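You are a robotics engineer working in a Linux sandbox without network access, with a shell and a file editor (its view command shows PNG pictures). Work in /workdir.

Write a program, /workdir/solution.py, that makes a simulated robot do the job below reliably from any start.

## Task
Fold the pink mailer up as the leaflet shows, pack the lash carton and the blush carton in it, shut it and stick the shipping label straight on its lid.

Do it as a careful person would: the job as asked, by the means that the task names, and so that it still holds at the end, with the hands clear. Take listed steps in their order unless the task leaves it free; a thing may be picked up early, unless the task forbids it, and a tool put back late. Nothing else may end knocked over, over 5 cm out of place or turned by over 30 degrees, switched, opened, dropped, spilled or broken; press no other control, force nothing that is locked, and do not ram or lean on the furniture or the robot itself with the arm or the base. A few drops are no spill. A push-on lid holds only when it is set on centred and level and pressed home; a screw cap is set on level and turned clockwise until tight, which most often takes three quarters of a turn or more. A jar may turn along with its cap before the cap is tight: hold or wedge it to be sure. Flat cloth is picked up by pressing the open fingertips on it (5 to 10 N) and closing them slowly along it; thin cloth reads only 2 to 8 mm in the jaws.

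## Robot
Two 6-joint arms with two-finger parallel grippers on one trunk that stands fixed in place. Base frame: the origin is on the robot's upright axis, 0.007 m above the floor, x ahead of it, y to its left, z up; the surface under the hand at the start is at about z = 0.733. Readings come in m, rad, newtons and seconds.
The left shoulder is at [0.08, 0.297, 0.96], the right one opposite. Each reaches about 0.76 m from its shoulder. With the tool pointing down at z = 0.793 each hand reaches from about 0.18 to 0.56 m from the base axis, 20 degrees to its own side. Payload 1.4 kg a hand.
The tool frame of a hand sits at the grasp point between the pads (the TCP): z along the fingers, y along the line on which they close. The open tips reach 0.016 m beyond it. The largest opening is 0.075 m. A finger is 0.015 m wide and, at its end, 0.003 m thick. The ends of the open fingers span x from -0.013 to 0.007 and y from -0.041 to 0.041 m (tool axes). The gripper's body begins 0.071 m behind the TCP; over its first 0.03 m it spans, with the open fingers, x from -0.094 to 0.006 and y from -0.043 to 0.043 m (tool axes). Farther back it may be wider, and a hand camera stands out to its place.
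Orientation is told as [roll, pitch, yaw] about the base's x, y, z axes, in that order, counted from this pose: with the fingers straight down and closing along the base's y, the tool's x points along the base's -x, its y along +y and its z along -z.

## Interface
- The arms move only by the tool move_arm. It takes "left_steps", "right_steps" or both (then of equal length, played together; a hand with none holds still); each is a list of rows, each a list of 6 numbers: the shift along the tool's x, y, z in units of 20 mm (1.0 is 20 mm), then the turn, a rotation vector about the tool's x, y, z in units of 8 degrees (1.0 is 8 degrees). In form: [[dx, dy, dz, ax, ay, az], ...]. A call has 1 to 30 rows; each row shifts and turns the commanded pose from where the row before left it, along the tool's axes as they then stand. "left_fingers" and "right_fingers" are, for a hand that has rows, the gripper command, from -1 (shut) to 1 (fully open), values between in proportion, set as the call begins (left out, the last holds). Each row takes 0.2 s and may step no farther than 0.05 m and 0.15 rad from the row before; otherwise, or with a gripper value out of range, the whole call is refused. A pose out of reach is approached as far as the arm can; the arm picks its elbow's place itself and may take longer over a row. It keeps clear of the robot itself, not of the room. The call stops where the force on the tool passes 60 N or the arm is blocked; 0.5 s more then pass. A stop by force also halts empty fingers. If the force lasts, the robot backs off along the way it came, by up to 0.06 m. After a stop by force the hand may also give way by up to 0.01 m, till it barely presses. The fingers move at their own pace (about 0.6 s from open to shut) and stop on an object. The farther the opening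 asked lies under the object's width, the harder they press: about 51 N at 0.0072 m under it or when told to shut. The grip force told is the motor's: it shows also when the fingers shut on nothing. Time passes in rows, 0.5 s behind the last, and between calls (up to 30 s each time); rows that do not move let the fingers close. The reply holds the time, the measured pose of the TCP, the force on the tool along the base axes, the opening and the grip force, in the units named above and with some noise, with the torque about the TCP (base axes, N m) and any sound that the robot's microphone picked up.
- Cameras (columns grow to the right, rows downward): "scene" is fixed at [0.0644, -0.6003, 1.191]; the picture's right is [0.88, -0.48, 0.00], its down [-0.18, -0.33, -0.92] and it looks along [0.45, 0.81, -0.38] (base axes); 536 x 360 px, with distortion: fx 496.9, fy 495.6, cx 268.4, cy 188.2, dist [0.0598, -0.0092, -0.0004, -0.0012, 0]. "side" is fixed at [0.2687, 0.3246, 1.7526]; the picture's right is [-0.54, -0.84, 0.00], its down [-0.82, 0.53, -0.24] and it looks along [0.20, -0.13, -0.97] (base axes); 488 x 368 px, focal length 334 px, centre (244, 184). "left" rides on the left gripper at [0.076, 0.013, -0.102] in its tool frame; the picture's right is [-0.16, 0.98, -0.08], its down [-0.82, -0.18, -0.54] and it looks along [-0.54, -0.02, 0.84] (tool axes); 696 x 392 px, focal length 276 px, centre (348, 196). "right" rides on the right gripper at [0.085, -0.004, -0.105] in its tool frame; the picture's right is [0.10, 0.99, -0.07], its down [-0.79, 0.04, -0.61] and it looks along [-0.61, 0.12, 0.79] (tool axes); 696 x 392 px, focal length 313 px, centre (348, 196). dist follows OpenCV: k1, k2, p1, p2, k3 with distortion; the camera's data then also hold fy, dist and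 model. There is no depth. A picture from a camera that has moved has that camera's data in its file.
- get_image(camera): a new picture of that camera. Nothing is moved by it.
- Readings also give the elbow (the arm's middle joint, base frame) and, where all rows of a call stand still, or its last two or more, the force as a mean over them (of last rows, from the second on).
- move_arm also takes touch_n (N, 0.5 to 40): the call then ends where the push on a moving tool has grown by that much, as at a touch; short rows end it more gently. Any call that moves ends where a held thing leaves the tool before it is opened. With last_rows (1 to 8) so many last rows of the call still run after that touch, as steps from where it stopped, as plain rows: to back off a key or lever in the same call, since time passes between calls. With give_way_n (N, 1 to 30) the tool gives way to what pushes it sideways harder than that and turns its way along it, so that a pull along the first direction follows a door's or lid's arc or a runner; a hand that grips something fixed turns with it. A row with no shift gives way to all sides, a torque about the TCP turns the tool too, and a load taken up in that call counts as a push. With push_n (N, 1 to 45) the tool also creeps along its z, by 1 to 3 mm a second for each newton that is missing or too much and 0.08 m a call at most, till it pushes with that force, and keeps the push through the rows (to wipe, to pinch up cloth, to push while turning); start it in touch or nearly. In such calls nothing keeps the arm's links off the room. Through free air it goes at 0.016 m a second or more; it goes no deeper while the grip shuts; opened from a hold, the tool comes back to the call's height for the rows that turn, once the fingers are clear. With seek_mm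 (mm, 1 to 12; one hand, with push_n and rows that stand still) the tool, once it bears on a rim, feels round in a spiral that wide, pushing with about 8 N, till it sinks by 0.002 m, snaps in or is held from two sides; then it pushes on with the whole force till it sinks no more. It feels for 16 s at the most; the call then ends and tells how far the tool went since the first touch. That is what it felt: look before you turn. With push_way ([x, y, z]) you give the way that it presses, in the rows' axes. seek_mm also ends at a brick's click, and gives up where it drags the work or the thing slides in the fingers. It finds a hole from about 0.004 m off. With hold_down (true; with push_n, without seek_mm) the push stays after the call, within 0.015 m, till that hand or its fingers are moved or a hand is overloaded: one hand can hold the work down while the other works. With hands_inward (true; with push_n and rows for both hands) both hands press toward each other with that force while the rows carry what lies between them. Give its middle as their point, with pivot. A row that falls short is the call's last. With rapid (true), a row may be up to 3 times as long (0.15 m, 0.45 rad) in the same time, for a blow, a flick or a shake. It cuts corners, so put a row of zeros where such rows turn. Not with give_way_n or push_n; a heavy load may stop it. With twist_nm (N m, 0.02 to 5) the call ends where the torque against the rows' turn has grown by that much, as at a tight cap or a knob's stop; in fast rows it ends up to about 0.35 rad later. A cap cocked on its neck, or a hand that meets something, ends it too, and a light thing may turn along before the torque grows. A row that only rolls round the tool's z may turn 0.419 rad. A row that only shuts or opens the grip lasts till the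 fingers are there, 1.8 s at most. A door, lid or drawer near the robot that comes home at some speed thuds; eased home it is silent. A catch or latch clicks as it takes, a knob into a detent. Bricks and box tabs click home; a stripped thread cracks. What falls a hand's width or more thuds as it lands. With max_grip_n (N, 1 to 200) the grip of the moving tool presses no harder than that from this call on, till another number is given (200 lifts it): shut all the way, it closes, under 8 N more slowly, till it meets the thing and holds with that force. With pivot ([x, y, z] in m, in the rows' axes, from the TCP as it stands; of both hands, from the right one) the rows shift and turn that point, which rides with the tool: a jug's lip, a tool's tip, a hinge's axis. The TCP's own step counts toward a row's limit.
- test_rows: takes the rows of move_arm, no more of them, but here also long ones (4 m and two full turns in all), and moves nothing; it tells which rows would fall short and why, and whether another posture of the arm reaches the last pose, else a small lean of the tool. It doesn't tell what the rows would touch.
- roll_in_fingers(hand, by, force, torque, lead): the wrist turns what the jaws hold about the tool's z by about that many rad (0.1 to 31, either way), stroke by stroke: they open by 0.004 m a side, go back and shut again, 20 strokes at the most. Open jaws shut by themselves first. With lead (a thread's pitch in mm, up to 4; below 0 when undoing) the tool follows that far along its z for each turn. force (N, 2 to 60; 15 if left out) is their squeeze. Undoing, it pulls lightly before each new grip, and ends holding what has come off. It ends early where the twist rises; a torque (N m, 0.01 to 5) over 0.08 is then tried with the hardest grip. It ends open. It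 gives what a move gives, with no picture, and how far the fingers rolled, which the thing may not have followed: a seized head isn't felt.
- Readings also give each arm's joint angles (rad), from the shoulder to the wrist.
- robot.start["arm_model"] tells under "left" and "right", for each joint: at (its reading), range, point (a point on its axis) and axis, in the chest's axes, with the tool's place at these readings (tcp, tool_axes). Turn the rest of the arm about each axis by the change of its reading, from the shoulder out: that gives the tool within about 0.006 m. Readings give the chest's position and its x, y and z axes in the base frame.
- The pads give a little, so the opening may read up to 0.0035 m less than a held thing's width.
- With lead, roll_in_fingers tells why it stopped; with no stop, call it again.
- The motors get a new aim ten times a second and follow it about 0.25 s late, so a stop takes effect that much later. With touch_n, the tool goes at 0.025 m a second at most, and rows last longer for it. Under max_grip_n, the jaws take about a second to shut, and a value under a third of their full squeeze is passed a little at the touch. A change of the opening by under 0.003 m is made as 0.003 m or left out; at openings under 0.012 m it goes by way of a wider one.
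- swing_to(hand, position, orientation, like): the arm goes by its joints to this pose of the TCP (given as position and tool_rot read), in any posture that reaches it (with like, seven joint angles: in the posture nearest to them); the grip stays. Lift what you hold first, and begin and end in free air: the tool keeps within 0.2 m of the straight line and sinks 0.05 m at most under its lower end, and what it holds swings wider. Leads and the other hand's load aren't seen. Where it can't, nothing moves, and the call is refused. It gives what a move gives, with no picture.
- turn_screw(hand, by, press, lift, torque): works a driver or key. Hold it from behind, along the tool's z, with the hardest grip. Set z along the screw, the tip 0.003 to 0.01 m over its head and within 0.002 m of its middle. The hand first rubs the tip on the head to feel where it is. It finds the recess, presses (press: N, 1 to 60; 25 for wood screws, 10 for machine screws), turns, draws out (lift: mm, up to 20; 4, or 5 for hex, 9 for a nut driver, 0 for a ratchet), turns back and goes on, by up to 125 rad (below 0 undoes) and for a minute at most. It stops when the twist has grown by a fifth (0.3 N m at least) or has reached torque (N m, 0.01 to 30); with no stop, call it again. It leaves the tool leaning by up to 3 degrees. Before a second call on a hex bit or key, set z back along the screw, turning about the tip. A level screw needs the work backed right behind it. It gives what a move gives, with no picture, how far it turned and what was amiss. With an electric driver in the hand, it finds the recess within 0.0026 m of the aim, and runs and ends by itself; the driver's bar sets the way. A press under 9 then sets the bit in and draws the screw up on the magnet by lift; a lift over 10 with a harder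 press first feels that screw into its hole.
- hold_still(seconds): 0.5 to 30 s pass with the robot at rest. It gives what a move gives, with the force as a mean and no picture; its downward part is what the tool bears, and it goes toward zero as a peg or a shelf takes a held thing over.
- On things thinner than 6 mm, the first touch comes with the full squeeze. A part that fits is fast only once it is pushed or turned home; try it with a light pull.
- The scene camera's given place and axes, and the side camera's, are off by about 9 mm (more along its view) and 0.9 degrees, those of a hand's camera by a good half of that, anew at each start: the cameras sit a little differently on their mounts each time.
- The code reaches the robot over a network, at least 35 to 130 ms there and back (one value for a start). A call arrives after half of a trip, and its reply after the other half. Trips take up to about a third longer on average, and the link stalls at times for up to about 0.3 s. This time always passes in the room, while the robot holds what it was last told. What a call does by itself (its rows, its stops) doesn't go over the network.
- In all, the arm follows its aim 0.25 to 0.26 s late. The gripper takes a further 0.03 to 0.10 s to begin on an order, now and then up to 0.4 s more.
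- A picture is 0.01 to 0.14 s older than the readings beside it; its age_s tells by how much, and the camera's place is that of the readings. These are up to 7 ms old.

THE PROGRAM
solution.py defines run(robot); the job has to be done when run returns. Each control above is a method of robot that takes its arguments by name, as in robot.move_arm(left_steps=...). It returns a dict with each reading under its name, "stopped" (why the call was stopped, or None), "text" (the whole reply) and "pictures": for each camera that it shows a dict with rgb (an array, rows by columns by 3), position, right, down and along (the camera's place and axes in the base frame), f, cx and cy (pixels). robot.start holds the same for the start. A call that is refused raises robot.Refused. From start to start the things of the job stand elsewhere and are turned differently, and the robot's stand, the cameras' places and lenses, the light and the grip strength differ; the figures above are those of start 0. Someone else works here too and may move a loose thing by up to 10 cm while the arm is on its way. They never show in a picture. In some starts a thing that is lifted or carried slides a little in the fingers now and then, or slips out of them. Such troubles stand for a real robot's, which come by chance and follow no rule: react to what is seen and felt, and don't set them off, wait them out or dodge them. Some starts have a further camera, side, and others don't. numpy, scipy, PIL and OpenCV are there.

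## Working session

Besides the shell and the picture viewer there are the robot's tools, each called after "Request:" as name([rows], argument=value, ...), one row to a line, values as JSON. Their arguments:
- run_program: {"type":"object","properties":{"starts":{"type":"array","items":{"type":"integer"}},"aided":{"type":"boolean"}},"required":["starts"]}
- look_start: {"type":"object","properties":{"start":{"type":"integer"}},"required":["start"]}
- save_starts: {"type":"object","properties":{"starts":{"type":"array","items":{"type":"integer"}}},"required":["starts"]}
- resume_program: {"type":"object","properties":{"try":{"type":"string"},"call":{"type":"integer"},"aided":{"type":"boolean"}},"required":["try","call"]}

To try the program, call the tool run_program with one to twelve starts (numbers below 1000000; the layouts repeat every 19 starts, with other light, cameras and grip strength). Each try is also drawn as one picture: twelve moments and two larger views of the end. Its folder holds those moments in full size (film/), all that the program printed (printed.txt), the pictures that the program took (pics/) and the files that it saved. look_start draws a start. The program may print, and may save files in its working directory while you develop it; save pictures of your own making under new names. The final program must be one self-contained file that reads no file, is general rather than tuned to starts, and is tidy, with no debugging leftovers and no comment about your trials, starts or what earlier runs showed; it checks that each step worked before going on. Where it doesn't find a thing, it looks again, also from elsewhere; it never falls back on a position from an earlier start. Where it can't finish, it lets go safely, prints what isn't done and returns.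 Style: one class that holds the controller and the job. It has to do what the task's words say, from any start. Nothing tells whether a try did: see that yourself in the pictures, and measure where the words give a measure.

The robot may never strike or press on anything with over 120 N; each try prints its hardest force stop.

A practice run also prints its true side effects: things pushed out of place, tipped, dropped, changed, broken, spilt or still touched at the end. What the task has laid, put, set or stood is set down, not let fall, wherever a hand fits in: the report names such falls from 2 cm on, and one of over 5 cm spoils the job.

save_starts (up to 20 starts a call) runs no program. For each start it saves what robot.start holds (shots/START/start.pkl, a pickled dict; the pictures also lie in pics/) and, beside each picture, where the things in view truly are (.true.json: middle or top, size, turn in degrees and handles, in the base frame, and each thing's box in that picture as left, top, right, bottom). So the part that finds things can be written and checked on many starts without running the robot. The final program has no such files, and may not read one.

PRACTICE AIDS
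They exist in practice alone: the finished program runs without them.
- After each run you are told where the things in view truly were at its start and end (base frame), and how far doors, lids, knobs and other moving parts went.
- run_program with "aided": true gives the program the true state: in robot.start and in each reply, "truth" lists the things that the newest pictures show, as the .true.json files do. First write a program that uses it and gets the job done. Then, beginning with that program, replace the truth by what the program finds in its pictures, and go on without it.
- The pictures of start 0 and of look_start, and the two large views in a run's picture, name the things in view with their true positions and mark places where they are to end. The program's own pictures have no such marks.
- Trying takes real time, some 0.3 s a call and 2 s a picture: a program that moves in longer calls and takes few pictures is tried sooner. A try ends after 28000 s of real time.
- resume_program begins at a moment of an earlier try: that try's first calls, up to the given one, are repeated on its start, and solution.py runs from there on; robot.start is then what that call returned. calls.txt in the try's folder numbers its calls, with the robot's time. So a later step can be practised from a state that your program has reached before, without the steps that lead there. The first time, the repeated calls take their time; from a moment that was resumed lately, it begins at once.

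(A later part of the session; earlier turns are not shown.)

Request:
run_program(starts=[1007,1008,1012,1020,1013,1014,1015,1018,1022,1023,1024,1026], aided=true)

```text
start 1007: the program ran to its end; ended at 912 s after 612 calls; force stops 1, the hardest at 60 N; side effects: none; picture: runs/135_start1007/film.png
truly, at the start (base frame, m): pink mailer middle [0.448, 0.125, 0.734], turned -116.0 degrees; lash carton middle [0.499, 0.513, 0.742], turned -24.0 degrees; pink mailer inside top [0.452, 0.124, 0.736], turned -116.0 degrees; blush carton middle [0.406, 0.391, 0.741], turned -83.0 degrees; shipping label middle [0.472, -0.224, 0.808], turned -63.0 degrees; pink mailer right front ear middle [0.317, 0.057, 0.734], turned to -0.0 degrees (shut 90.0, open 0.0); pink mailer right wall top middle [0.375, -0.022, 0.734], turned to 0.0 degrees (shut 90.0, open 0.0); pink mailer right inner wall middle [0.36, -0.053, 0.734], turned to 0.0 degrees (shut 90.0, open 0.0); pink mailer right outer wall middle [0.39, 0.009, 0.734], turned to -0.0 degrees (shut 90.0, open 0.0); pink mailer front wall middle [0.37, 0.164, 0.734], turned to 0.0 degrees (shut 90.0, open 0.0); pink mailer left front ear middle [0.424, 0.271, 0.734], turned to -0.0 degrees (shut 90.0, open 0.0); pink mailer right back ear middle [0.472, -0.021, 0.734], turned to 0.0 degrees (shut 90.0, open 0.0); pink mailer left outer wall middle [0.506, 0.242, 0.734], turned to -0.0 degrees (shut 90.0, open 0.0); pink mailer left wall top middle [0.521, 0.273, 0.734], turned to 0.0 degrees (shut 90.0, open 0.0); pink mailer left inner wall middle [0.537, 0.304, 0.734], turned to 0.0 degrees (shut 90.0, open 0.0); pink mailer back wall middle [0.527, 0.086, 0.734], turned to -0.0 degrees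 (shut 90.0, open 0.0)
truly, at the end (base frame, m): pink mailer middle [0.467, 0.309, 0.734], turned -100.0 degrees; blush carton middle [0.475, 0.343, 0.744], turned -9.0 degrees; shipping label middle [0.472, -0.224, 0.808], turned -63.0 degrees; pink mailer lid middle [0.47, 0.309, 0.808], turned to 78.6 degrees (shut 90.0, open 0.0); pink mailer right wall top middle [0.451, 0.215, 0.797], turned to 90.3 degrees (shut 90.0, open 0.0); pink mailer tuck flap middle [0.415, 0.318, 0.79], turned to 98.5 degrees (shut 90.0, open 0.0); pink mailer right lid wing middle [0.45, 0.223, 0.785], turned to 88.8 degrees (shut 90.0, open 0.0); pink mailer left wall top middle [0.484, 0.403, 0.798], turned to 87.0 degrees (shut 90.0, open 0.0); pink mailer right inner wall middle [0.452, 0.219, 0.766], turned to 89.1 degrees (shut 90.0, open 0.0); pink mailer front wall middle [0.411, 0.319, 0.766], turned to 89.0 degrees (shut 90.0, open 0.0); pink mailer right outer wall middle [0.45, 0.212, 0.766], turned to 89.6 degrees (shut 90.0, open 0.0); pink mailer left lid wing middle [0.48, 0.395, 0.785], turned to 90.5 degrees (shut 90.0, open 0.0); pink mailer left front ear middle [0.452, 0.408, 0.765], turned to 89.5 degrees (shut 90.0, open 0.0); pink mailer back wall middle [0.523, 0.299, 0.766], turned to 90.4 degrees (shut 90.0, open 0.0); pink mailer left inner wall middle [0.483, 0.399, 0.767], turned to 92.4 degrees (shut 90.0, open 0.0); pink mailer left outer wall middle [0.484, 0.406, 0.766], turned to 89.6 degrees (shut 90.0, open 0.0)
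truly, parts that move: pink mailer right front ear turns from 90 (shut) to 0 (open) degrees: -0 at the start, -2.7 to 169.1 on the way, 89.5 at the end; pink mailer right wall top turns from 90 (shut) to 0 (open) degrees: 0 at the start, 0 to 97.8 on the way, 90.3 at the end; pink mailer right inner wall turns from 90 (shut) to 0 (open) degrees: 0 at the start, 0 to 105.4 on the way, 89.1 at the end; pink mailer right outer wall turns from 90 (shut) to 0 (open) degrees: -0 at the start, -1.6 to 90.4 on the way, 89.6 at the end; pink mailer front wall turns from 90 (shut) to 0 (open) degrees: 0 at the start, 0 to 119.9 on the way, 89 at the end; pink mailer left front ear turns from 90 (shut) to 0 (open) degrees: -0 at the start, -0 to 158.8 on the way, 89.5 at the end; pink mailer right back ear turns from 90 (shut) to 0 (open) degrees: 0 at the start, -44.1 to 169.6 on the way, 89.5 at the end; pink mailer left outer wall turns from 90 (shut) to 0 (open) degrees: -0 at the start, -7.3 to 90.4 on the way, 89.6 at the end
Trouble while laying the blank out: stopped in row 2 (left hand): the force on the tool passed its limit at 60 N (the readings are from after the stop); the commanded pose is now the measured one.
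Trouble while shutting the lid: the tuck flap did not stay in.
Trouble while shutting the lid: the lid did not go down.
Trouble while shutting the lid: the lid did not go down.
Trouble while shutting the lid: the lid did not go down.

start 1008: the program ran to its end; ended at 850 s after 585 calls; force stops 0; side effects: none; picture: runs/135_start1008/film.png
truly, at the start (base frame, m): pink mailer middle [0.48, -0.071, 0.751], turned 98.0 degrees; lash carton middle [0.362, 0.16, 0.759], turned -79.0 degrees; pink mailer inside top [0.476, -0.072, 0.753], turned 98.0 degrees; blush carton middle [0.524, 0.339, 0.758], turned 86.0 degrees; shipping label middle [0.455, -0.429, 0.825], turned -96.0 degrees; pink mailer lid middle [0.307, -0.094, 0.751], turned to -0.0 degrees (shut 90.0, open 0.0); pink mailer left lid wing middle [0.321, -0.204, 0.751], turned to 0.0 degrees (shut 90.0, open 0.0); pink mailer tuck flap middle [0.225, -0.105, 0.751], turned to -0.0 degrees (shut 90.0, open 0.0); pink mailer back wall middle [0.393, -0.083, 0.751], turned to -0.0 degrees (shut 90.0, open 0.0); pink mailer left back ear middle [0.41, -0.202, 0.751], turned to 0.0 degrees (shut 90.0, open 0.0); pink mailer right lid wing middle [0.292, 0.015, 0.751], turned to 0.0 degrees (shut 90.0, open 0.0); pink mailer right back ear middle [0.378, 0.036, 0.751], turned to 0.0 degrees (shut 90.0, open 0.0); pink mailer left outer wall middle [0.497, -0.2, 0.751], turned to -0.0 degrees (shut 90.0, open 0.0); pink mailer left wall top middle [0.502, -0.235, 0.751], turned to 0.0 degrees (shut 90.0, open 0.0); pink mailer left inner wall middle [0.507, -0.268, 0.751], turned to 0.0 degrees (shut 90.0, open 0.0); pink mailer right outer wall middle [0.463, 0.058, 0.751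], turned to -0.0 degrees (shut 90.0, open 0.0)
truly, at the end (base frame, m): shipping label middle [0.436, 0.026, 0.813], turned -89.0 degrees; pink mailer left wall top middle [0.438, 0.118, 0.814], turned to 85.7 degrees (shut 90.0, open 0.0); pink mailer left outer wall middle [0.438, 0.122, 0.783], turned to 89.6 degrees (shut 90.0, open 0.0); pink mailer right wall top middle [0.44, -0.072, 0.814], turned to 87.2 degrees (shut 90.0, open 0.0); pink mailer right outer wall middle [0.44, -0.076, 0.783], turned to 89.6 degrees (shut 90.0, open 0.0); pink mailer right inner wall middle [0.44, -0.068, 0.783], turned to 92.1 degrees (shut 90.0, open 0.0); pink mailer right lid wing middle [0.441, -0.064, 0.789], turned to 89.1 degrees (shut 90.0, open 0.0); pink mailer lid middle [0.44, 0.023, 0.812], turned to 91.4 degrees (shut 90.0, open 0.0); pink mailer tuck flap middle [0.385, 0.022, 0.781], turned to 88.2 degrees (shut 90.0, open 0.0); pink mailer front wall middle [0.382, 0.022, 0.782], turned to 89.3 degrees (shut 90.0, open 0.0); pink mailer back wall middle [0.495, 0.024, 0.783], turned to 91.0 degrees (shut 90.0, open 0.0); label feeder middle [0.496, -0.433, 0.787], turned -96.0 degrees
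truly, parts that move: pink mailer lid turns from 90 (shut) to 0 (open) degrees: -0 at the start, -69.4 to 91.4 on the way, 91.4 at the end; pink mailer left lid wing turns from 90 (shut) to 0 (open) degrees: 0 at the start, 0 to 163.9 on the way, 90.1 at the end; pink mailer tuck flap turns from 90 (shut) to 0 (open) degrees: -0 at the start, -0 to 118.9 on the way, 88.2 at the end; pink mailer back wall turns from 90 (shut) to 0 (open) degrees: -0 at the start, -0.2 to 150.9 on the way, 91 at the end; pink mailer left back ear turns from 90 (shut) to 0 (open) degrees: 0 at the start, -77.9 to 172 on the way, 89.5 at the end; pink mailer right lid wing turns from 90 (shut) to 0 (open) degrees: 0 at the start, 0 to 162.3 on the way, 89.1 at the end; pink mailer right back ear turns from 90 (shut) to 0 (open) degrees: 0 at the start, -77.9 to 164.3 on the way, 89.5 at the end; pink mailer left outer wall turns from 90 (shut) to 0 (open) degrees: -0 at the start, -12 to 90.4 on the way, 89.6 at the end

start 1012: the program ran to its end; ended at 969 s after 681 calls; force stops 0; side effects: none; picture: runs/135_start1012/film.png
truly, at the start (base frame, m): pink mailer middle [0.424, 0.062, 0.737], turned 134.0 degrees; lash carton middle [0.475, 0.383, 0.744], turned 7.0 degrees; pink mailer inside top [0.421, 0.06, 0.738], turned 134.0 degrees; blush carton middle [0.636, 0.342, 0.745], turned -109.0 degrees; shipping label middle [0.467, -0.302, 0.81], turned -67.0 degrees; pink mailer lid middle [0.299, -0.06, 0.737], turned to -0.0 degrees (shut 90.0, open 0.0); pink mailer tuck flap middle [0.24, -0.118, 0.737], turned to -0.0 degrees (shut 90.0, open 0.0); pink mailer right lid wing middle [0.222, 0.019, 0.737], turned to 0.0 degrees (shut 90.0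, open 0.0); pink mailer back wall middle [0.361, 0.001, 0.737], turned to -0.0 degrees (shut 90.0, open 0.0); pink mailer right back ear middle [0.278, 0.087, 0.737], turned to 0.0 degrees (shut 90.0, open 0.0); pink mailer left lid wing middle [0.376, -0.139, 0.737], turned to 0.0 degrees (shut 90.0, open 0.0); pink mailer left back ear middle [0.446, -0.084, 0.737], turned to 0.0 degrees (shut 90.0, open 0.0); pink mailer right outer wall middle [0.333, 0.155, 0.737], turned to -0.0 degrees (shut 90.0, open 0.0); pink mailer right wall top middle [0.308, 0.18, 0.737], turned to -0.0 degrees (shut 90.0, open 0.0); pink mailer left outer wall middle [0.515, -0.03, 0.737], turned to -0.0 degrees (shut 90.0, open 0.0); pink mailer right inner wall middle [0.284, 0.204, 0.737], turned to 0.0 degrees (shut 90.0, open 0.0)
truly, at the end (base frame, m): shipping label middle [0.455, 0.029, 0.799], turned -83.0 degrees; pink mailer left wall top middle [0.442, 0.123, 0.8], turned to 87.5 degrees (shut 90.0, open 0.0); pink mailer left inner wall middle [0.443, 0.119, 0.769], turned to 91.9 degrees (shut 90.0, open 0.0); pink mailer right wall top middle [0.463, -0.067, 0.8], turned to 87.7 degrees (shut 90.0, open 0.0); label feeder middle [0.504, -0.286, 0.773], turned -67.0 degrees; pink mailer right outer wall middle [0.463, -0.07, 0.769], turned to 89.6 degrees (shut 90.0, open 0.0); pink mailer right inner wall middle [0.463, -0.063, 0.769], turned to 91.6 degrees (shut 90.0, open 0.0); pink mailer lid middle [0.453, 0.028, 0.797], turned to 91.4 degrees (shut 90.0, open 0.0); pink mailer back wall middle [0.508, 0.034, 0.768], turned to 91.0 degrees (shut 90.0, open 0.0); pink mailer tuck flap middle [0.399, 0.022, 0.767], turned to 88.2 degrees (shut 90.0, open 0.0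); pink mailer front wall middle [0.396, 0.022, 0.768], turned to 89.4 degrees (shut 90.0, open 0.0); mailer leaflet middle [0.796, 0.034, 0.868], turned -91.0 degrees
truly, parts that move: pink mailer lid turns from 90 (shut) to 0 (open) degrees: -0 at the start, -68.4 to 91.4 on the way, 91.4 at the end; pink mailer tuck flap turns from 90 (shut) to 0 (open) degrees: -0 at the start, -0 to 123.2 on the way, 88.2 at the end; pink mailer right lid wing turns from 90 (shut) to 0 (open) degrees: 0 at the start, -0.1 to 154.6 on the way, 89.1 at the end; pink mailer back wall turns from 90 (shut) to 0 (open) degrees: -0 at the start, -0 to 162 on the way, 91 at the end; pink mailer right back ear turns from 90 (shut) to 0 (open) degrees: 0 at the start, -43.9 to 168.4 on the way, 89.5 at the end; pink mailer left lid wing turns from 90 (shut) to 0 (open) degrees: 0 at the start, 0 to 170 on the way, 91.7 at the end; pink mailer left back ear turns from 90 (shut) to 0 (open) degrees: 0 at the start, -77.3 to 172 on the way, 89.5 at the end; pink mailer right outer wall turns from 90 (shut) to 0 (open) degrees: -0 at the start, -2.4 to 90.4 on the way, 89.6 at the end

start 1020: the program ran to its end; ended at 952 s after 656 calls; force stops 0; side effects: none; picture: runs/135_start1020/film.png
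truly, at the start (base frame, m): pink mailer middle [0.391, 0.144, 0.737], turned -127.0 degrees; lash carton middle [0.452, 0.528, 0.744], turned 107.0 degrees; pink mailer inside top [0.395, 0.142, 0.739], turned -127.0 degrees; blush carton middle [0.398, 0.433, 0.745], turned -50.0 degrees; shipping label middle [0.56, -0.177, 0.811], turned -73.0 degrees; pink mailer right wall top middle [0.291, 0.013, 0.737], turned to 0.0 degrees (shut 90.0, open 0.0); pink mailer right inner wall middle [0.27, -0.014, 0.737], turned to 0.0 degrees (shut 90.0, open 0.0); pink mailer right outer wall middle [0.312, 0.041, 0.737], turned to -0.0 degrees (shut 90.0, open 0.0); pink mailer right front ear middle [0.25, 0.101, 0.737], turned to -0.0 degrees (shut 90.0, open 0.0); pink mailer left front ear middle [0.396, 0.292, 0.737], turned to -0.0 degrees (shut 90.0, open 0.0); pink mailer right back ear middle [0.387, -0.004, 0.737], turned to 0.0 degrees (shut 90.0, open 0.0); pink mailer left wall top middle [0.492, 0.275, 0.737], turned to 0.0 degrees (shut 90.0, open 0.0); pink mailer left inner wall middle [0.512, 0.302, 0.737], turned to 0.0 degrees (shut 90.0, open 0.0); pink mailer left outer wall middle [0.47, 0.247, 0.737], turned to -0.0 degrees (shut 90.0, open 0.0); pink mailer front wall middle [0.322, 0.197, 0.737], turned to 0.0 degrees (shut 90.0, open 0.0); pink mailer right lid wing middle [0.463, -0.05, 0.737], turned to 0.0 degrees (shut 90.0, open 0.0)
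truly, at the end (base frame, m): shipping label middle [0.424, 0.119, 0.8], turned -89.0 degrees; pink mailer left wall top middle [0.423, 0.213, 0.801], turned to 87.0 degrees (shut 90.0, open 0.0); pink mailer left inner wall middle [0.423, 0.209, 0.77], turned to 92.4 degrees (shut 90.0, open 0.0); pink mailer right wall top middle [0.427, 0.023, 0.801], turned to 87.4 degrees (shut 90.0, open 0.0); pink mailer right outer wall middle [0.427, 0.019, 0.769], turned to 89.6 degrees (shut 90.0, open 0.0); pink mailer right inner wall middle [0.427, 0.027, 0.77], turned to 92.0 degrees (shut 90.0, open 0.0); pink mailer right lid wing middle [0.428, 0.031, 0.775], turned to 89.1 degrees (shut 90.0, open 0.0); pink mailer lid middle [0.425, 0.118, 0.798], turned to 91.4 degrees (shut 90.0, open 0.0); pink mailer tuck flap middle [0.371, 0.117, 0.768], turned to 88.2 degrees (shut 90.0, open 0.0); pink mailer front wall middle [0.368, 0.117, 0.769], turned to 89.3 degrees (shut 90.0, open 0.0); pink mailer back wall middle [0.481, 0.119, 0.769], turned to 91.0 degrees (shut 90.0, open 0.0); label feeder middle [0.599, -0.166, 0.773], turned -73.0 degrees; mailer leaflet middle [0.792, 0.203, 0.869], turned -81.0 degrees
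truly, parts that move: pink mailer right wall top turns from 90 (shut) to 0 (open) degrees: 0 at the start, 0 to 98.4 on the way, 87.4 at the end; pink mailer right inner wall turns from 90 (shut) to 0 (open) degrees: 0 at the start, 0 to 107.3 on the way, 92 at the end; pink mailer right outer wall turns from 90 (shut) to 0 (open) degrees: -0 at the start, -1.1 to 90.4 on the way, 89.6 at the end; pink mailer right front ear turns from 90 (shut) to 0 (open) degrees: -0 at the start, -2 to 167.3 on the way, 89.5 at the end; pink mailer left front ear turns from 90 (shut) to 0 (open) degrees: -0 at the start, -0 to 155.3 on the way, 89.5 at the end; pink mailer right back ear turns from 90 (shut) to 0 (open) degrees: 0 at the start, -44.7 to 168.1 on the way, 89.5 at the end; pink mailer left wall top turns from 90 (shut) to 0 (open) degrees: 0 at the start, 0 to 98.2 on the way, 87 at the end; pink mailer left inner wall turns from 90 (shut) to 0 (open) degrees: 0 at the start, 0 to 106.4 on the way, 92.4 at the end
Trouble while laying the blank out: stopped in row 4 (right hand): the arm was blocked (hand on something outside); the commanded pose is now the measured one.

start 1013: the program ran to its end; ended at 857 s after 599 calls; force stops 0; side effects: none; picture: runs/135_start1013/film.png
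truly, at the start (base frame, m): pink mailer middle [0.543, -0.074, 0.745], turned 85.0 degrees; lash carton middle [0.442, 0.169, 0.751], turned 150.0 degrees; pink mailer inside top [0.539, -0.074, 0.746], turned 85.0 degrees; blush carton middle [0.713, 0.104, 0.752], turned -174.0 degrees; shipping label middle [0.279, -0.461, 0.818], turned -108.0 degrees; pink mailer left lid wing middle [0.359, -0.17, 0.745], turned to 0.0 degrees (shut 90.0, open 0.0); pink mailer left back ear middle [0.446, -0.187, 0.745], turned to 0.0 degrees (shut 90.0, open 0.0); pink mailer lid middle [0.369, -0.06, 0.745], turned to -0.0 degrees (shut 90.0, open 0.0); pink mailer tuck flap middle [0.286, -0.053, 0.745], turned to -0.0 degrees (shut 90.0, open 0.0); pink mailer back wall middle [0.455, -0.067, 0.745], turned to -0.0 degrees (shut 90.0, open 0.0); pink mailer left outer wall middle [0.532, -0.204, 0.745], turned to -0.0 degrees (shut 90.0, open 0.0); pink mailer left wall top middle [0.529, -0.239, 0.745], turned to 0.0 degrees (shut 90.0, open 0.0); pink mailer left inner wall middle [0.526, -0.273, 0.745], turned to 0.0 degrees (shut 90.0, open 0.0); label feeder middle [0.317, -0.473, 0.781], turned -108.0 degrees; pink mailer right lid wing middle [0.378, 0.05, 0.745], turned to 0.0 degrees (shut 90.0, open 0.0); pink mailer right back ear middle [0.467, 0.052, 0.745], turned to 0.0 degrees (shut 90.0, open 0.0)
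truly, at the end (base frame, m): shipping label middle [0.424, 0.026, 0.807], turned -71.0 degrees; pink mailer left wall top middle [0.4, 0.113, 0.808], turned to 85.6 degrees (shut 90.0, open 0.0); pink mailer left inner wall middle [0.401, 0.11, 0.777], turned to 93.7 degrees (shut 90.0, open 0.0); pink mailer right wall top middle [0.458, -0.068, 0.808], turned to 86.0 degrees (shut 90.0, open 0.0); pink mailer right outer wall middle [0.459, -0.071, 0.776], turned to 89.6 degrees (shut 90.0, open 0.0); pink mailer right lid wing middle [0.456, -0.06, 0.782], turned to 89.9 degrees (shut 90.0, open 0.0); pink mailer right inner wall middle [0.457, -0.065, 0.777], turned to 93.3 degrees (shut 90.0, open 0.0); pink mailer lid middle [0.429, 0.023, 0.805], turned to 91.4 degrees (shut 90.0, open 0.0); pink mailer front wall middle [0.375, 0.005, 0.776], turned to 89.4 degrees (shut 90.0, open 0.0); pink mailer back wall middle [0.482, 0.04, 0.776], turned to 91.0 degrees (shut 90.0, open 0.0); pink mailer tuck flap middle [0.377, 0.006, 0.775], turned to 88.2 degrees (shut 90.0, open 0.0); label feeder middle [0.317, -0.473, 0.781], turned -108.0 degrees
truly, parts that move: pink mailer left lid wing turns from 90 (shut) to 0 (open) degrees: 0 at the start, 0 to 168 on the way, 89.7 at the end; pink mailer left back ear turns from 90 (shut) to 0 (open) degrees: 0 at the start, -78.7 to 172 on the way, 89.5 at the end; pink mailer lid turns from 90 (shut) to 0 (open) degrees: -0 at the start, -68.2 to 91.5 on the way, 91.4 at the end; pink mailer tuck flap turns from 90 (shut) to 0 (open) degrees: -0 at the start, -0 to 122.1 on the way, 88.2 at the end; pink mailer back wall turns from 90 (shut) to 0 (open) degrees: -0 at the start, -0 to 162.4 on the way, 91 at the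 end; pink mailer left outer wall turns from 90 (shut) to 0 (open) degrees: -0 at the start, -12.5 to 90.4 on the way, 89.6 at the end; pink mailer left wall top turns from 90 (shut) to 0 (open) degrees: 0 at the start, 0 to 98 on the way, 85.6 at the end; pink mailer left inner wall turns from 90 (shut) to 0 (open) degrees: 0 at the start, 0 to 108.9 on the way, 93.7 at the end

start 1014: the program ran to its end; ended at 808 s after 560 calls; force stops 0; side effects: none; picture: runs/135_start1014/film.png
truly, at the start (base frame, m): pink mailer middle [0.438, 0.067, 0.744], turned -120.0 degrees; lash carton middle [0.371, 0.335, 0.751], turned 91.0 degrees; pink mailer inside top [0.442, 0.065, 0.745], turned -120.0 degrees; blush carton middle [0.466, 0.375, 0.751], turned -131.0 degrees; shipping label middle [0.464, -0.27, 0.817], turned -65.0 degrees; pink mailer left front ear middle [0.423, 0.215, 0.744], turned to -0.0 degrees (shut 90.0, open 0.0); pink mailer right front ear middle [0.303, 0.007, 0.744], turned to -0.0 degrees (shut 90.0, open 0.0); pink mailer front wall middle [0.362, 0.111, 0.744], turned to 0.0 degrees (shut 90.0, open 0.0); pink mailer right wall top middle [0.356, -0.075, 0.744], turned to 0.0 degrees (shut 90.0, open 0.0); pink mailer right inner wall middle [0.339, -0.105, 0.744], turned to 0.0 degrees (shut 90.0, open 0.0); pink mailer right outer wall middle [0.373, -0.045, 0.744], turned to -0.0 degrees (shut 90.0, open 0.0); pink mailer left outer wall middle [0.503, 0.18, 0.744], turned to -0.0 degrees (shut 90.0, open 0.0); pink mailer left wall top middle [0.521, 0.21, 0.744], turned to 0.0 degrees (shut 90.0, open 0.0); pink mailer left inner wall middle [0.538, 0.24, 0.744], turned to 0.0 degrees (shut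 90.0, open 0.0); pink mailer right back ear middle [0.453, -0.08, 0.744], turned to 0.0 degrees (shut 90.0, open 0.0); pink mailer left back ear middle [0.573, 0.128, 0.744], turned to 0.0 degrees (shut 90.0, open 0.0)
truly, at the end (base frame, m): shipping label middle [0.432, 0.06, 0.806], turned -84.0 degrees; pink mailer left wall top middle [0.42, 0.155, 0.807], turned to 87.6 degrees (shut 90.0, open 0.0); pink mailer left inner wall middle [0.42, 0.151, 0.776], turned to 91.8 degrees (shut 90.0, open 0.0); pink mailer right wall top middle [0.437, -0.035, 0.807], turned to 87.6 degrees (shut 90.0, open 0.0); pink mailer right outer wall middle [0.438, -0.038, 0.775], turned to 89.6 degrees (shut 90.0, open 0.0); pink mailer right inner wall middle [0.437, -0.031, 0.776], turned to 91.7 degrees (shut 90.0, open 0.0); label feeder middle [0.501, -0.253, 0.78], turned -65.0 degrees; pink mailer lid middle [0.429, 0.06, 0.804], turned to 91.4 degrees (shut 90.0, open 0.0); pink mailer back wall middle [0.484, 0.065, 0.775], turned to 91.0 degrees (shut 90.0, open 0.0); pink mailer tuck flap middle [0.375, 0.055, 0.774], turned to 88.1 degrees (shut 90.0, open 0.0); pink mailer front wall middle [0.372, 0.055, 0.775], turned to 89.3 degrees (shut 90.0, open 0.0)
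truly, parts that move: pink mailer left front ear turns from 90 (shut) to 0 (open) degrees: -0 at the start, -0 to 157.5 on the way, 89.5 at the end; pink mailer right front ear turns from 90 (shut) to 0 (open) degrees: -0 at the start, -1.6 to 166 on the way, 89.5 at the end; pink mailer front wall turns from 90 (shut) to 0 (open) degrees: 0 at the start, 0 to 120.5 on the way, 89.3 at the end; pink mailer right wall top turns from 90 (shut) to 0 (open) degrees: 0 at the start, 0 to 98.7 on the way, 87.6 at the end; pink mailer right inner wall turns from 90 (shut) to 0 (open) degrees: 0 at the start, 0 to 107 on the way, 91.7 at the end; pink mailer right outer wall turns from 90 (shut) to 0 (open) degrees: -0 at the start, -1 to 90.4 on the way, 89.6 at the end; pink mailer left outer wall turns from 90 (shut) to 0 (open) degrees: -0 at the start, -13.3 to 90.4 on the way, 89.6 at the end; pink mailer left wall top turns from 90 (shut) to 0 (open) degrees: 0 at the start, 0 to 99.1 on the way, 87.6 at the end

start 1015: the program ran to its end; ended at 922 s after 610 calls; force stops 0; side effects: none; picture: runs/135_start1015/film.png
truly, at the start (base frame, m): pink mailer middle [0.439, 0.029, 0.739], turned -67.0 degrees; lash carton middle [0.352, 0.322, 0.745], turned -5.0 degrees; pink mailer inside top [0.443, 0.031, 0.74], turned -67.0 degrees; blush carton middle [0.463, 0.28, 0.747], turned 39.0 degrees; shipping label middle [0.562, -0.421, 0.812], turned -58.0 degrees; pink mailer left wall top middle [0.374, 0.181, 0.739], turned to 0.0 degrees (shut 90.0, open 0.0); pink mailer left inner wall middle [0.361, 0.212, 0.739], turned to 0.0 degrees (shut 90.0, open 0.0); pink mailer left outer wall middle [0.388, 0.149, 0.739], turned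 to -0.0 degrees (shut 90.0, open 0.0); pink mailer left front ear middle [0.312, 0.105, 0.739], turned to -0.0 degrees (shut 90.0, open 0.0); pink mailer right front ear middle [0.407, -0.115, 0.739], turned to -0.0 degrees (shut 90.0, open 0.0); pink mailer front wall middle [0.359, -0.005, 0.739], turned to 0.0 degrees (shut 90.0, open 0.0); pink mailer left back ear middle [0.472, 0.173, 0.739], turned to 0.0 degrees (shut 90.0, open 0.0); pink mailer right outer wall middle [0.49, -0.091, 0.739], turned to -0.0 degrees (shut 90.0, open 0.0); pink mailer right wall top middle [0.504, -0.123, 0.739], turned to 0.0 degrees (shut 90.0, open 0.0); pink mailer left lid wing middle [0.557, 0.199, 0.739], turned to 0.0 degrees (shut 90.0, open 0.0); pink mailer back wall middle [0.52, 0.064, 0.739], turned to -0.0 degrees (shut 90.0, open 0.0)
truly, at the end (base frame, m): shipping label middle [0.439, 0.025, 0.801], turned -90.0 degrees; pink mailer left wall top middle [0.441, 0.121, 0.802], turned to 86.1 degrees (shut 90.0, open 0.0); pink mailer right wall top middle [0.442, -0.07, 0.802], turned to 87.2 degrees (shut 90.0, open 0.0); pink mailer left inner wall middle [0.441, 0.117, 0.771], turned to 93.3 degrees (shut 90.0, open 0.0); pink mailer right outer wall middle [0.442, -0.073, 0.77], turned to 89.6 degrees (shut 90.0, open 0.0); pink mailer right inner wall middle [0.442, -0.066, 0.771], turned to 92.1 degrees (shut 90.0, open 0.0); pink mailer lid middle [0.442, 0.026, 0.799], turned to 91.5 degrees (shut 90.0, open 0.0); pink mailer front wall middle [0.385, 0.025, 0.77], turned to 89.4 degrees (shut 90.0, open 0.0); pink mailer tuck flap middle [0.388, 0.025, 0.769], turned to 88.1 degrees (shut 90.0, open 0.0); pink mailer back wall middle [0.498, 0.026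, 0.77], turned to 90.9 degrees (shut 90.0, open 0.0); label feeder middle [0.596, -0.399, 0.775], turned -58.0 degrees
truly, parts that move: pink mailer left wall top turns from 90 (shut) to 0 (open) degrees: 0 at the start, -0.2 to 98.6 on the way, 86.1 at the end; pink mailer left inner wall turns from 90 (shut) to 0 (open) degrees: 0 at the start, -0.2 to 106.9 on the way, 93.3 at the end; pink mailer left outer wall turns from 90 (shut) to 0 (open) degrees: -0 at the start, -2.5 to 90.4 on the way, 89.6 at the end; pink mailer left front ear turns from 90 (shut) to 0 (open) degrees: -0 at the start, -0 to 160.1 on the way, 89.5 at the end; pink mailer right front ear turns from 90 (shut) to 0 (open) degrees: -0 at the start, -0 to 167.3 on the way, 89.5 at the end; pink mailer front wall turns from 90 (shut) to 0 (open) degrees: 0 at the start, 0 to 125.1 on the way, 89.4 at the end; pink mailer left back ear turns from 90 (shut) to 0 (open) degrees: 0 at the start, -78.8 to 172 on the way, 89.5 at the end; pink mailer right outer wall turns from 90 (shut) to 0 (open) degrees: -0 at the start, -1.9 to 90.4 on the way, 89.6 at the end

start 1018: the program ran to its end; ended at 806 s after 561 calls; force stops 0; side effects: none; picture: runs/135_start1018/film.png
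truly, at the start (base frame, m): pink mailer middle [0.342, 0.224, 0.747], turned -103.0 degrees; lash carton middle [0.593, 0.473, 0.754], turned 39.0 degrees; pink mailer inside top [0.346, 0.223, 0.749], turned -103.0 degrees; blush carton middle [0.294, 0.443, 0.754], turned 48.0 degrees; shipping label middle [0.499, -0.273, 0.821], turned -63.0 degrees; pink mailer right inner wall middle [0.299, 0.03, 0.747], turned to 0.0 degrees (shut 90.0, open 0.0); pink mailer right wall top middle [0.306, 0.063, 0.747], turned to 0.0 degrees (shut 90.0, open 0.0); pink mailer right outer wall middle [0.314, 0.097, 0.747], turned to -0.0 degrees (shut 90.0, open 0.0); pink mailer left front ear middle [0.284, 0.36, 0.747], turned to -0.0 degrees (shut 90.0, open 0.0); pink mailer left inner wall middle [0.385, 0.419, 0.747], turned to 0.0 degrees (shut 90.0, open 0.0); pink mailer right front ear middle [0.231, 0.126, 0.747], turned to -0.0 degrees (shut 90.0, open 0.0); pink mailer left wall top middle [0.378, 0.385, 0.747], turned to 0.0 degrees (shut 90.0, open 0.0); pink mailer left outer wall middle [0.37, 0.351, 0.747], turned to -0.0 degrees (shut 90.0, open 0.0); pink mailer right back ear middle [0.401, 0.088, 0.747], turned to 0.0 degrees (shut 90.0, open 0.0); pink mailer left back ear middle [0.453, 0.323, 0.747], turned to 0.0 degrees (shut 90.0, open 0.0); pink mailer front wall middle [0.256, 0.243, 0.747], turned to 0.0 degrees (shut 90.0, open 0.0)
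truly, at the end (base frame, m): pink mailer middle [0.559, 0.047, 0.747], turned -128.0 degrees; lash carton middle [0.56, -0.003, 0.757], turned -128.0 degrees; blush carton middle [0.62, 0.079, 0.757], turned -128.0 degrees; shipping label middle [0.499, -0.273, 0.821], turned -63.0 degrees; pink mailer right lid wing middle [0.507, -0.023, 0.833], turned to 87.9 degrees (shut 90.0, open 0.0); pink mailer right wall top middle [0.501, -0.028, 0.81], turned to 85.9 degrees (shut 90.0, open 0.0); pink mailer right outer wall middle [0.499, -0.031, 0.779], turned to 89.6 degrees (shut 90.0, open 0.0); pink mailer right inner wall middle [0.503, -0.025, 0.78], turned to 93.5 degrees (shut 90.0, open 0.0); label feeder middle [0.535, -0.254, 0.783], turned -63.0 degrees; pink mailer tuck flap middle [0.522, 0.076, 0.879], turned to 62.3 degrees (shut 90.0, open 0.0); pink mailer lid middle [0.574, 0.036, 0.849], turned to 45.8 degrees (shut 90.0, open 0.0); pink mailer left front ear middle [0.592, 0.142, 0.778], turned to 89.5 degrees (shut 90.0, open 0.0); pink mailer front wall middle [0.514, 0.082, 0.778], turned to 89.4 degrees (shut 90.0, open 0.0); pink mailer back wall middle [0.604, 0.012, 0.779], turned to 89.1 degrees (shut 90.0, open 0.0); pink mailer left outer wall middle [0.619, 0.125, 0.779], turned to 89.6 degrees (shut 90.0, open 0.0); pink mailer left inner wall middle [0.615, 0.119, 0.779], turned to 91.3 degrees (shut 90.0, open 0.0)
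truly, parts that move: pink mailer right inner wall turns from 90 (shut) to 0 (open) degrees: 0 at the start, -0.1 to 108.9 on the way, 93.5 at the end; pink mailer right wall top turns from 90 (shut) to 0 (open) degrees: 0 at the start, 0 to 98.8 on the way, 85.9 at the end; pink mailer right outer wall turns from 90 (shut) to 0 (open) degrees: -0 at the start, -2.2 to 90.4 on the way, 89.6 at the end; pink mailer left front ear turns from 90 (shut) to 0 (open) degrees: -0 at the start, -0 to 158.5 on the way, 89.5 at the end; pink mailer left inner wall turns from 90 (shut) to 0 (open) degrees: 0 at the start, 0 to 109.4 on the way, 91.3 at the end; pink mailer right front ear turns from 90 (shut) to 0 (open) degrees: -0 at the start, -1 to 160.2 on the way, 89.5 at the end; pink mailer left wall top turns from 90 (shut) to 0 (open) degrees: 0 at the start, 0 to 98.7 on the way, 88 at the end; pink mailer left outer wall turns from 90 (shut) to 0 (open) degrees: -0 at the start, -7.6 to 90.4 on the way, 89.6 at the end
Trouble while shutting the lid: the mailer was lost from sight.
Trouble while shutting the lid: the right hand can't reach [449.  98. 883.].
Trouble while shutting the lid: the right hand can't reach [477.  86. 882.].
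Trouble while shutting the lid: the right hand can't reach [488.  33. 881.].

start 1022: the program ran to its end; ended at 875 s after 588 calls; force stops 0; side effects: none; picture: runs/135_start1022/film.png
truly, at the start (base frame, m): pink mailer middle [0.354, 0.031, 0.743], turned -89.0 degrees; lash carton middle [0.266, 0.363, 0.75], turned 163.0 degrees; pink mailer inside top [0.358, 0.031, 0.745], turned -89.0 degrees; blush carton middle [0.383, 0.398, 0.751], turned -34.0 degrees; shipping label middle [0.498, -0.21, 0.817], turned -74.0 degrees; pink mailer left inner wall middle [0.35, 0.23, 0.743], turned to 0.0 degrees (shut 90.0, open 0.0); pink mailer left wall top middle [0.35, 0.196, 0.743], turned to 0.0 degrees (shut 90.0, open 0.0); pink mailer left outer wall middle [0.351, 0.161, 0.743], turned to -0.0 degrees (shut 90.0, open 0.0); pink mailer left front ear middle [0.265, 0.149, 0.743], turned to -0.0 degrees (shut 90.0, open 0.0); pink mailer left back ear middle [0.438, 0.153, 0.743], turned to 0.0 degrees (shut 90.0, open 0.0); pink mailer front wall middle [0.267, 0.029, 0.743], turned to 0.0 degrees (shut 90.0, open 0.0); pink mailer right inner wall middle [0.359, -0.168, 0.743], turned to 0.0 degrees (shut 90.0, open 0.0); pink mailer left lid wing middle [0.526, 0.146, 0.743], turned to 0.0 degrees (shut 90.0, open 0.0); pink mailer back wall middle [0.442, 0.033, 0.743], turned to -0.0 degrees (shut 90.0, open 0.0); pink mailer right wall top middle [0.358, -0.134, 0.743], turned to 0.0 degrees (shut 90.0, open 0.0); label feeder middle [0.537, -0.198, 0.779], turned -74.0 degrees
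truly, at the end (base frame, m): shipping label middle [0.434, 0.09, 0.806], turned -89.0 degrees; pink mailer left wall top middle [0.432, 0.185, 0.806], turned to 86.8 degrees (shut 90.0, open 0.0); pink mailer left outer wall middle [0.432, 0.188, 0.775], turned to 89.6 degrees (shut 90.0, open 0.0); pink mailer left inner wall middle [0.432, 0.181, 0.776], turned to 92.6 degrees (shut 90.0, open 0.0); pink mailer right wall top middle [0.432, -0.006, 0.806], turned to 87.2 degrees (shut 90.0, open 0.0); pink mailer right outer wall middle [0.432, -0.009, 0.775], turned to 89.6 degrees (shut 90.0, open 0.0); pink mailer right inner wall middle [0.432, -0.002, 0.776], turned to 92.2 degrees (shut 90.0, open 0.0); label feeder middle [0.537, -0.198, 0.779], turned -74.0 degrees; pink mailer lid middle [0.433, 0.089, 0.804], turned to 91.4 degrees (shut 90.0, open 0.0); pink mailer tuck flap middle [0.378, 0.089, 0.773], turned to 88.2 degrees (shut 90.0, open 0.0); pink mailer front wall middle [0.375, 0.089, 0.774], turned to 89.3 degrees (shut 90.0, open 0.0); pink mailer back wall middle [0.488, 0.09, 0.775], turned to 91.1 degrees (shut 90.0, open 0.0); mailer leaflet middle [0.785, 0.137, 0.874], turned -83.0 degrees; wax strip box middle [0.781, 0.522, 0.813], turned -91.0 degrees
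truly, parts that move: pink mailer left inner wall turns from 90 (shut) to 0 (open) degrees: 0 at the start, 0 to 106.5 on the way, 92.6 at the end; pink mailer left wall top turns from 90 (shut) to 0 (open) degrees: 0 at the start, 0 to 98.1 on the way, 86.8 at the end; pink mailer left outer wall turns from 90 (shut) to 0 (open) degrees: -0 at the start, -7.3 to 90.4 on the way, 89.6 at the end; pink mailer left front ear turns from 90 (shut) to 0 (open) degrees: -0 at the start, -0 to 157 on the way, 89.5 at the end; pink mailer left back ear turns from 90 (shut) to 0 (open) degrees: 0 at the start, -78.8 to 172 on the way, 89.5 at the end; pink mailer front wall turns from 90 (shut) to 0 (open) degrees: 0 at the start, 0 to 120.4 on the way, 89.3 at the end; pink mailer right inner wall turns from 90 (shut) to 0 (open) degrees: 0 at the start, 0 to 109.5 on the way, 92.2 at the end; pink mailer left lid wing turns from 90 (shut) to 0 (open) degrees: 0 at the start, 0 to 167.6 on the way, 90.8 at the end

start 1023: the program ran to its end; ended at 820 s after 580 calls; force stops 0; side effects: none; picture: runs/135_start1023/film.png
truly, at the start (base frame, m): pink mailer middle [0.403, 0.027, 0.748], turned -72.0 degrees; lash carton middle [0.348, 0.333, 0.755], turned 87.0 degrees; pink mailer inside top [0.407, 0.028, 0.749], turned -72.0 degrees; blush carton middle [0.651, 0.378, 0.755], turned -75.0 degrees; shipping label middle [0.575, -0.238, 0.821], turned -74.0 degrees; pink mailer left inner wall middle [0.34, 0.216, 0.748], turned to 0.0 degrees (shut 90.0, open 0.0); pink mailer left wall top middle [0.351, 0.183, 0.748], turned to 0.0 degrees (shut 90.0, open 0.0); pink mailer left outer wall middle [0.362, 0.15, 0.748], turned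 to -0.0 degrees (shut 90.0, open 0.0); pink mailer left front ear middle [0.283, 0.113, 0.748], turned to -0.0 degrees (shut 90.0, open 0.0); pink mailer left back ear middle [0.447, 0.168, 0.748], turned to 0.0 degrees (shut 90.0, open 0.0); pink mailer left lid wing middle [0.534, 0.187, 0.748], turned to 0.0 degrees (shut 90.0, open 0.0); pink mailer front wall middle [0.32, -0.001, 0.748], turned to 0.0 degrees (shut 90.0, open 0.0); pink mailer back wall middle [0.487, 0.055, 0.748], turned to -0.0 degrees (shut 90.0, open 0.0); pink mailer lid middle [0.569, 0.082, 0.748], turned to -0.0 degrees (shut 90.0, open 0.0); pink mailer right inner wall middle [0.466, -0.162, 0.748], turned to 0.0 degrees (shut 90.0, open 0.0); pink mailer right front ear middle [0.359, -0.114, 0.748], turned to -0.0 degrees (shut 90.0, open 0.0)
truly, at the end (base frame, m): shipping label middle [0.428, 0.034, 0.81], turned -87.0 degrees; pink mailer left wall top middle [0.425, 0.126, 0.811], turned to 86.6 degrees (shut 90.0, open 0.0); pink mailer left outer wall middle [0.425, 0.13, 0.78], turned to 89.6 degrees (shut 90.0, open 0.0); pink mailer left inner wall middle [0.425, 0.122, 0.78], turned to 92.8 degrees (shut 90.0, open 0.0); pink mailer right wall top middle [0.43, -0.064, 0.811], turned to 88.6 degrees (shut 90.0, open 0.0); pink mailer right outer wall middle [0.43, -0.067, 0.78], turned to 89.6 degrees (shut 90.0, open 0.0); pink mailer right inner wall middle [0.43, -0.06, 0.78], turned to 90.7 degrees (shut 90.0, open 0.0); pink mailer right lid wing middle [0.431, -0.056, 0.785], turned to 90.2 degrees (shut 90.0, open 0.0); pink mailer lid middle [0.428, 0.031, 0.808], turned to 91.5 degrees (shut 90.0, open 0.0); pink mailer tuck flap middle [0.374, 0.03, 0.778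], turned to 88.1 degrees (shut 90.0, open 0.0); pink mailer front wall middle [0.37, 0.03, 0.779], turned to 89.4 degrees (shut 90.0, open 0.0); pink mailer back wall middle [0.483, 0.033, 0.779], turned to 90.9 degrees (shut 90.0, open 0.0); label feeder middle [0.614, -0.227, 0.784], turned -74.0 degrees; mailer leaflet middle [0.804, 0.042, 0.879], turned -90.0 degrees
truly, parts that move: pink mailer left inner wall turns from 90 (shut) to 0 (open) degrees: 0 at the start, 0 to 109.8 on the way, 92.8 at the end; pink mailer left wall top turns from 90 (shut) to 0 (open) degrees: 0 at the start, 0 to 98 on the way, 86.6 at the end; pink mailer left outer wall turns from 90 (shut) to 0 (open) degrees: -0 at the start, -6.6 to 90.4 on the way, 89.6 at the end; pink mailer left front ear turns from 90 (shut) to 0 (open) degrees: -0 at the start, -0 to 159.1 on the way, 89.5 at the end; pink mailer left back ear turns from 90 (shut) to 0 (open) degrees: 0 at the start, -78.8 to 172 on the way, 89.5 at the end; pink mailer left lid wing turns from 90 (shut) to 0 (open) degrees: 0 at the start, 0 to 170.8 on the way, 89.8 at the end; pink mailer front wall turns from 90 (shut) to 0 (open) degrees: 0 at the start, 0 to 124.4 on the way, 89.4 at the end; pink mailer back wall turns from 90 (shut) to 0 (open) degrees: -0 at the start, -0 to 162.4 on the way, 90.9 at the end

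start 1024: the program ran to its end; ended at 848 s after 650 calls; force stops 0; side effects: none; picture: runs/135_start1024/film.png
truly, at the start (base frame, m): pink mailer middle [0.446, 0.031, 0.745], turned -128.0 degrees; lash carton middle [0.711, 0.212, 0.752], turned 154.0 degrees; pink mailer inside top [0.449, 0.029, 0.746], turned -128.0 degrees; blush carton middle [0.557, 0.375, 0.752], turned -151.0 degrees; shipping label middle [0.576, -0.304, 0.818], turned -112.0 degrees; pink mailer right wall top middle [0.344, -0.099, 0.745], turned to 0.0 degrees (shut 90.0, open 0.0); pink mailer right inner wall middle [0.323, -0.126, 0.745], turned to 0.0 degrees (shut 90.0, open 0.0); pink mailer right outer wall middle [0.366, -0.071, 0.745], turned to -0.0 degrees (shut 90.0, open 0.0); pink mailer right front ear middle [0.304, -0.01, 0.745], turned to -0.0 degrees (shut 90.0, open 0.0); pink mailer left front ear middle [0.451, 0.179, 0.745], turned to -0.0 degrees (shut 90.0, open 0.0); pink mailer right back ear middle [0.44, -0.117, 0.745], turned to 0.0 degrees (shut 90.0, open 0.0); pink mailer front wall middle [0.377, 0.085, 0.745], turned to 0.0 degrees (shut 90.0, open 0.0); pink mailer left outer wall middle [0.526, 0.134, 0.745], turned to -0.0 degrees (shut 90.0, open 0.0); pink mailer left wall top middle [0.547, 0.161, 0.745], turned to 0.0 degrees (shut 90.0, open 0.0); pink mailer back wall middle [0.515, -0.023, 0.745], turned to -0.0 degrees (shut 90.0, open 0.0); pink mailer right lid wing middle [0.516, -0.163, 0.745], turned to 0.0 degrees (shut 90.0, open 0.0)
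truly, at the end (base frame, m): pink mailer middle [0.452, 0.214, 0.745], turned -106.0 degrees; lash carton middle [0.43, 0.177, 0.755], turned 74.0 degrees; pink mailer inside top [0.456, 0.213, 0.746], turned -106.0 degrees; blush carton middle [0.446, 0.251, 0.755], turned 74.0 degrees; shipping label middle [0.576, -0.304, 0.818], turned -112.0 degrees; pink mailer left lid wing middle [0.476, 0.298, 0.827], turned to 88.0 degrees (shut 90.0, open 0.0); pink mailer left wall top middle [0.478, 0.305, 0.808], turned to 86.6 degrees (shut 90.0, open 0.0); pink mailer left front ear middle [0.447, 0.314, 0.775], turned to 89.5 degrees (shut 90.0, open 0.0); pink mailer right lid wing middle [0.429, 0.129, 0.827], turned to 88.0 degrees (shut 90.0, open 0.0); pink mailer left outer wall middle [0.479, 0.309, 0.776], turned to 89.6 degrees (shut 90.0, open 0.0); pink mailer right wall top middle [0.427, 0.122, 0.808], turned to 84.3 degrees (shut 90.0, open 0.0); pink mailer left inner wall middle [0.477, 0.302, 0.777], turned to 92.8 degrees (shut 90.0, open 0.0); pink mailer tuck flap middle [0.404, 0.227, 0.869], turned to 67.0 degrees (shut 90.0, open 0.0); pink mailer right outer wall middle [0.426, 0.119, 0.776], turned to 89.6 degrees (shut 90.0, open 0.0); pink mailer right inner wall middle [0.428, 0.126, 0.777], turned to 95.0 degrees (shut 90.0, open 0.0); pink mailer lid middle [0.467, 0.209, 0.844], turned to 47.9 degrees (shut 90.0, open 0.0)
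truly, parts that move: pink mailer right wall top turns from 90 (shut) to 0 (open) degrees: 0 at the start, 0 to 86 on the way, 84.3 at the end; pink mailer right inner wall turns from 90 (shut) to 0 (open) degrees: 0 at the start, -0.1 to 119.6 on the way, 95 at the end; pink mailer right outer wall turns from 90 (shut) to 0 (open) degrees: -0 at the start, -2.9 to 90.4 on the way, 89.6 at the end; pink mailer right front ear turns from 90 (shut) to 0 (open) degrees: -0 at the start, -0 to 167.1 on the way, 89.5 at the end; pink mailer left front ear turns from 90 (shut) to 0 (open) degrees: -0 at the start, -0 to 161.4 on the way, 89.5 at the end; pink mailer right back ear turns from 90 (shut) to 0 (open) degrees: 0 at the start, -1.4 to 144.6 on the way, 89.5 at the end; pink mailer front wall turns from 90 (shut) to 0 (open) degrees: 0 at the start, 0 to 121.7 on the way, 89.3 at the end; pink mailer left outer wall turns from 90 (shut) to 0 (open) degrees: -0 at the start, -6.5 to 90.4 on the way, 89.6 at the end
Trouble while shutting the lid: the tuck flap did not stay in.
Trouble while shutting the lid: the tuck flap did not stay in.
Trouble while shutting the lid: the tuck flap did not stay in.
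Trouble while shutting the lid: the tuck flap did not stay in.

start 1026: the program ran to its end; ended at 826 s after 592 calls; force stops 0; side effects: none; picture: runs/135_start1026/film.png
truly, at the start (base frame, m): pink mailer middle [0.448, 0.125, 0.734], turned -116.0 degrees; lash carton middle [0.499, 0.513, 0.742], turned -24.0 degrees; pink mailer inside top [0.452, 0.124, 0.736], turned -116.0 degrees; blush carton middle [0.406, 0.391, 0.741], turned -83.0 degrees; shipping label middle [0.472, -0.224, 0.808], turned -63.0 degrees; pink mailer right front ear middle [0.317, 0.057, 0.734], turned to -0.0 degrees (shut 90.0, open 0.0); pink mailer right inner wall middle [0.36, -0.053, 0.734], turned to 0.0 degrees (shut 90.0, open 0.0); pink mailer right wall top middle [0.375, -0.022, 0.734], turned to 0.0 degrees (shut 90.0, open 0.0); pink mailer right outer wall middle [0.39, 0.009, 0.734], turned to -0.0 degrees (shut 90.0, open 0.0); pink mailer front wall middle [0.37, 0.164, 0.734], turned to 0.0 degrees (shut 90.0, open 0.0); pink mailer right back ear middle [0.472, -0.021, 0.734], turned to 0.0 degrees (shut 90.0, open 0.0); pink mailer left front ear middle [0.424, 0.271, 0.734], turned to -0.0 degrees (shut 90.0, open 0.0); pink mailer back wall middle [0.527, 0.086, 0.734], turned to -0.0 degrees (shut 90.0, open 0.0); pink mailer left outer wall middle [0.506, 0.242, 0.734], turned to -0.0 degrees (shut 90.0, open 0.0); pink mailer left wall top middle [0.521, 0.273, 0.734], turned to 0.0 degrees (shut 90.0, open 0.0); pink mailer left inner wall middle [0.537, 0.304, 0.734], turned to 0.0 degrees (shut 90.0, open 0.0)
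truly, at the end (base frame, m): shipping label middle [0.437, 0.125, 0.797], turned -89.0 degrees; pink mailer left wall top middle [0.436, 0.22, 0.798], turned to 87.3 degrees (shut 90.0, open 0.0); pink mailer right wall top middle [0.438, 0.03, 0.798], turned to 86.9 degrees (shut 90.0, open 0.0); pink mailer left inner wall middle [0.436, 0.217, 0.767], turned to 92.1 degrees (shut 90.0, open 0.0); pink mailer right outer wall middle [0.438, 0.027, 0.766], turned to 89.6 degrees (shut 90.0, open 0.0); pink mailer right inner wall middle [0.438, 0.034, 0.767], turned to 92.4 degrees (shut 90.0, open 0.0); label feeder middle [0.508, -0.206, 0.77], turned -63.0 degrees; pink mailer lid middle [0.437, 0.125, 0.795], turned to 91.4 degrees (shut 90.0, open 0.0); pink mailer tuck flap middle [0.383, 0.125, 0.765], turned to 88.2 degrees (shut 90.0, open 0.0); pink mailer front wall middle [0.38, 0.125, 0.766], turned to 89.3 degrees (shut 90.0, open 0.0); pink mailer back wall middle [0.493, 0.126, 0.766], turned to 91.0 degrees (shut 90.0, open 0.0)
truly, parts that move: pink mailer right front ear turns from 90 (shut) to 0 (open) degrees: -0 at the start, -2.6 to 170.6 on the way, 89.5 at the end; pink mailer right inner wall turns from 90 (shut) to 0 (open) degrees: 0 at the start, 0 to 107.2 on the way, 92.4 at the end; pink mailer right wall top turns from 90 (shut) to 0 (open) degrees: 0 at the start, 0 to 97.8 on the way, 86.9 at the end; pink mailer right outer wall turns from 90 (shut) to 0 (open) degrees: -0 at the start, -1.7 to 90.4 on the way, 89.6 at the end; pink mailer front wall turns from 90 (shut) to 0 (open) degrees: 0 at the start, 0 to 120.9 on the way, 89.3 at the end; pink mailer right back ear turns from 90 (shut) to 0 (open) degrees: 0 at the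 start, -44.1 to 164.8 on the way, 89.5 at the end; pink mailer left front ear turns from 90 (shut) to 0 (open) degrees: -0 at the start, -0 to 159.3 on the way, 89.5 at the end; pink mailer back wall turns from 90 (shut) to 0 (open) degrees: -0 at the start, -0 to 162.5 on the way, 91 at the end
```

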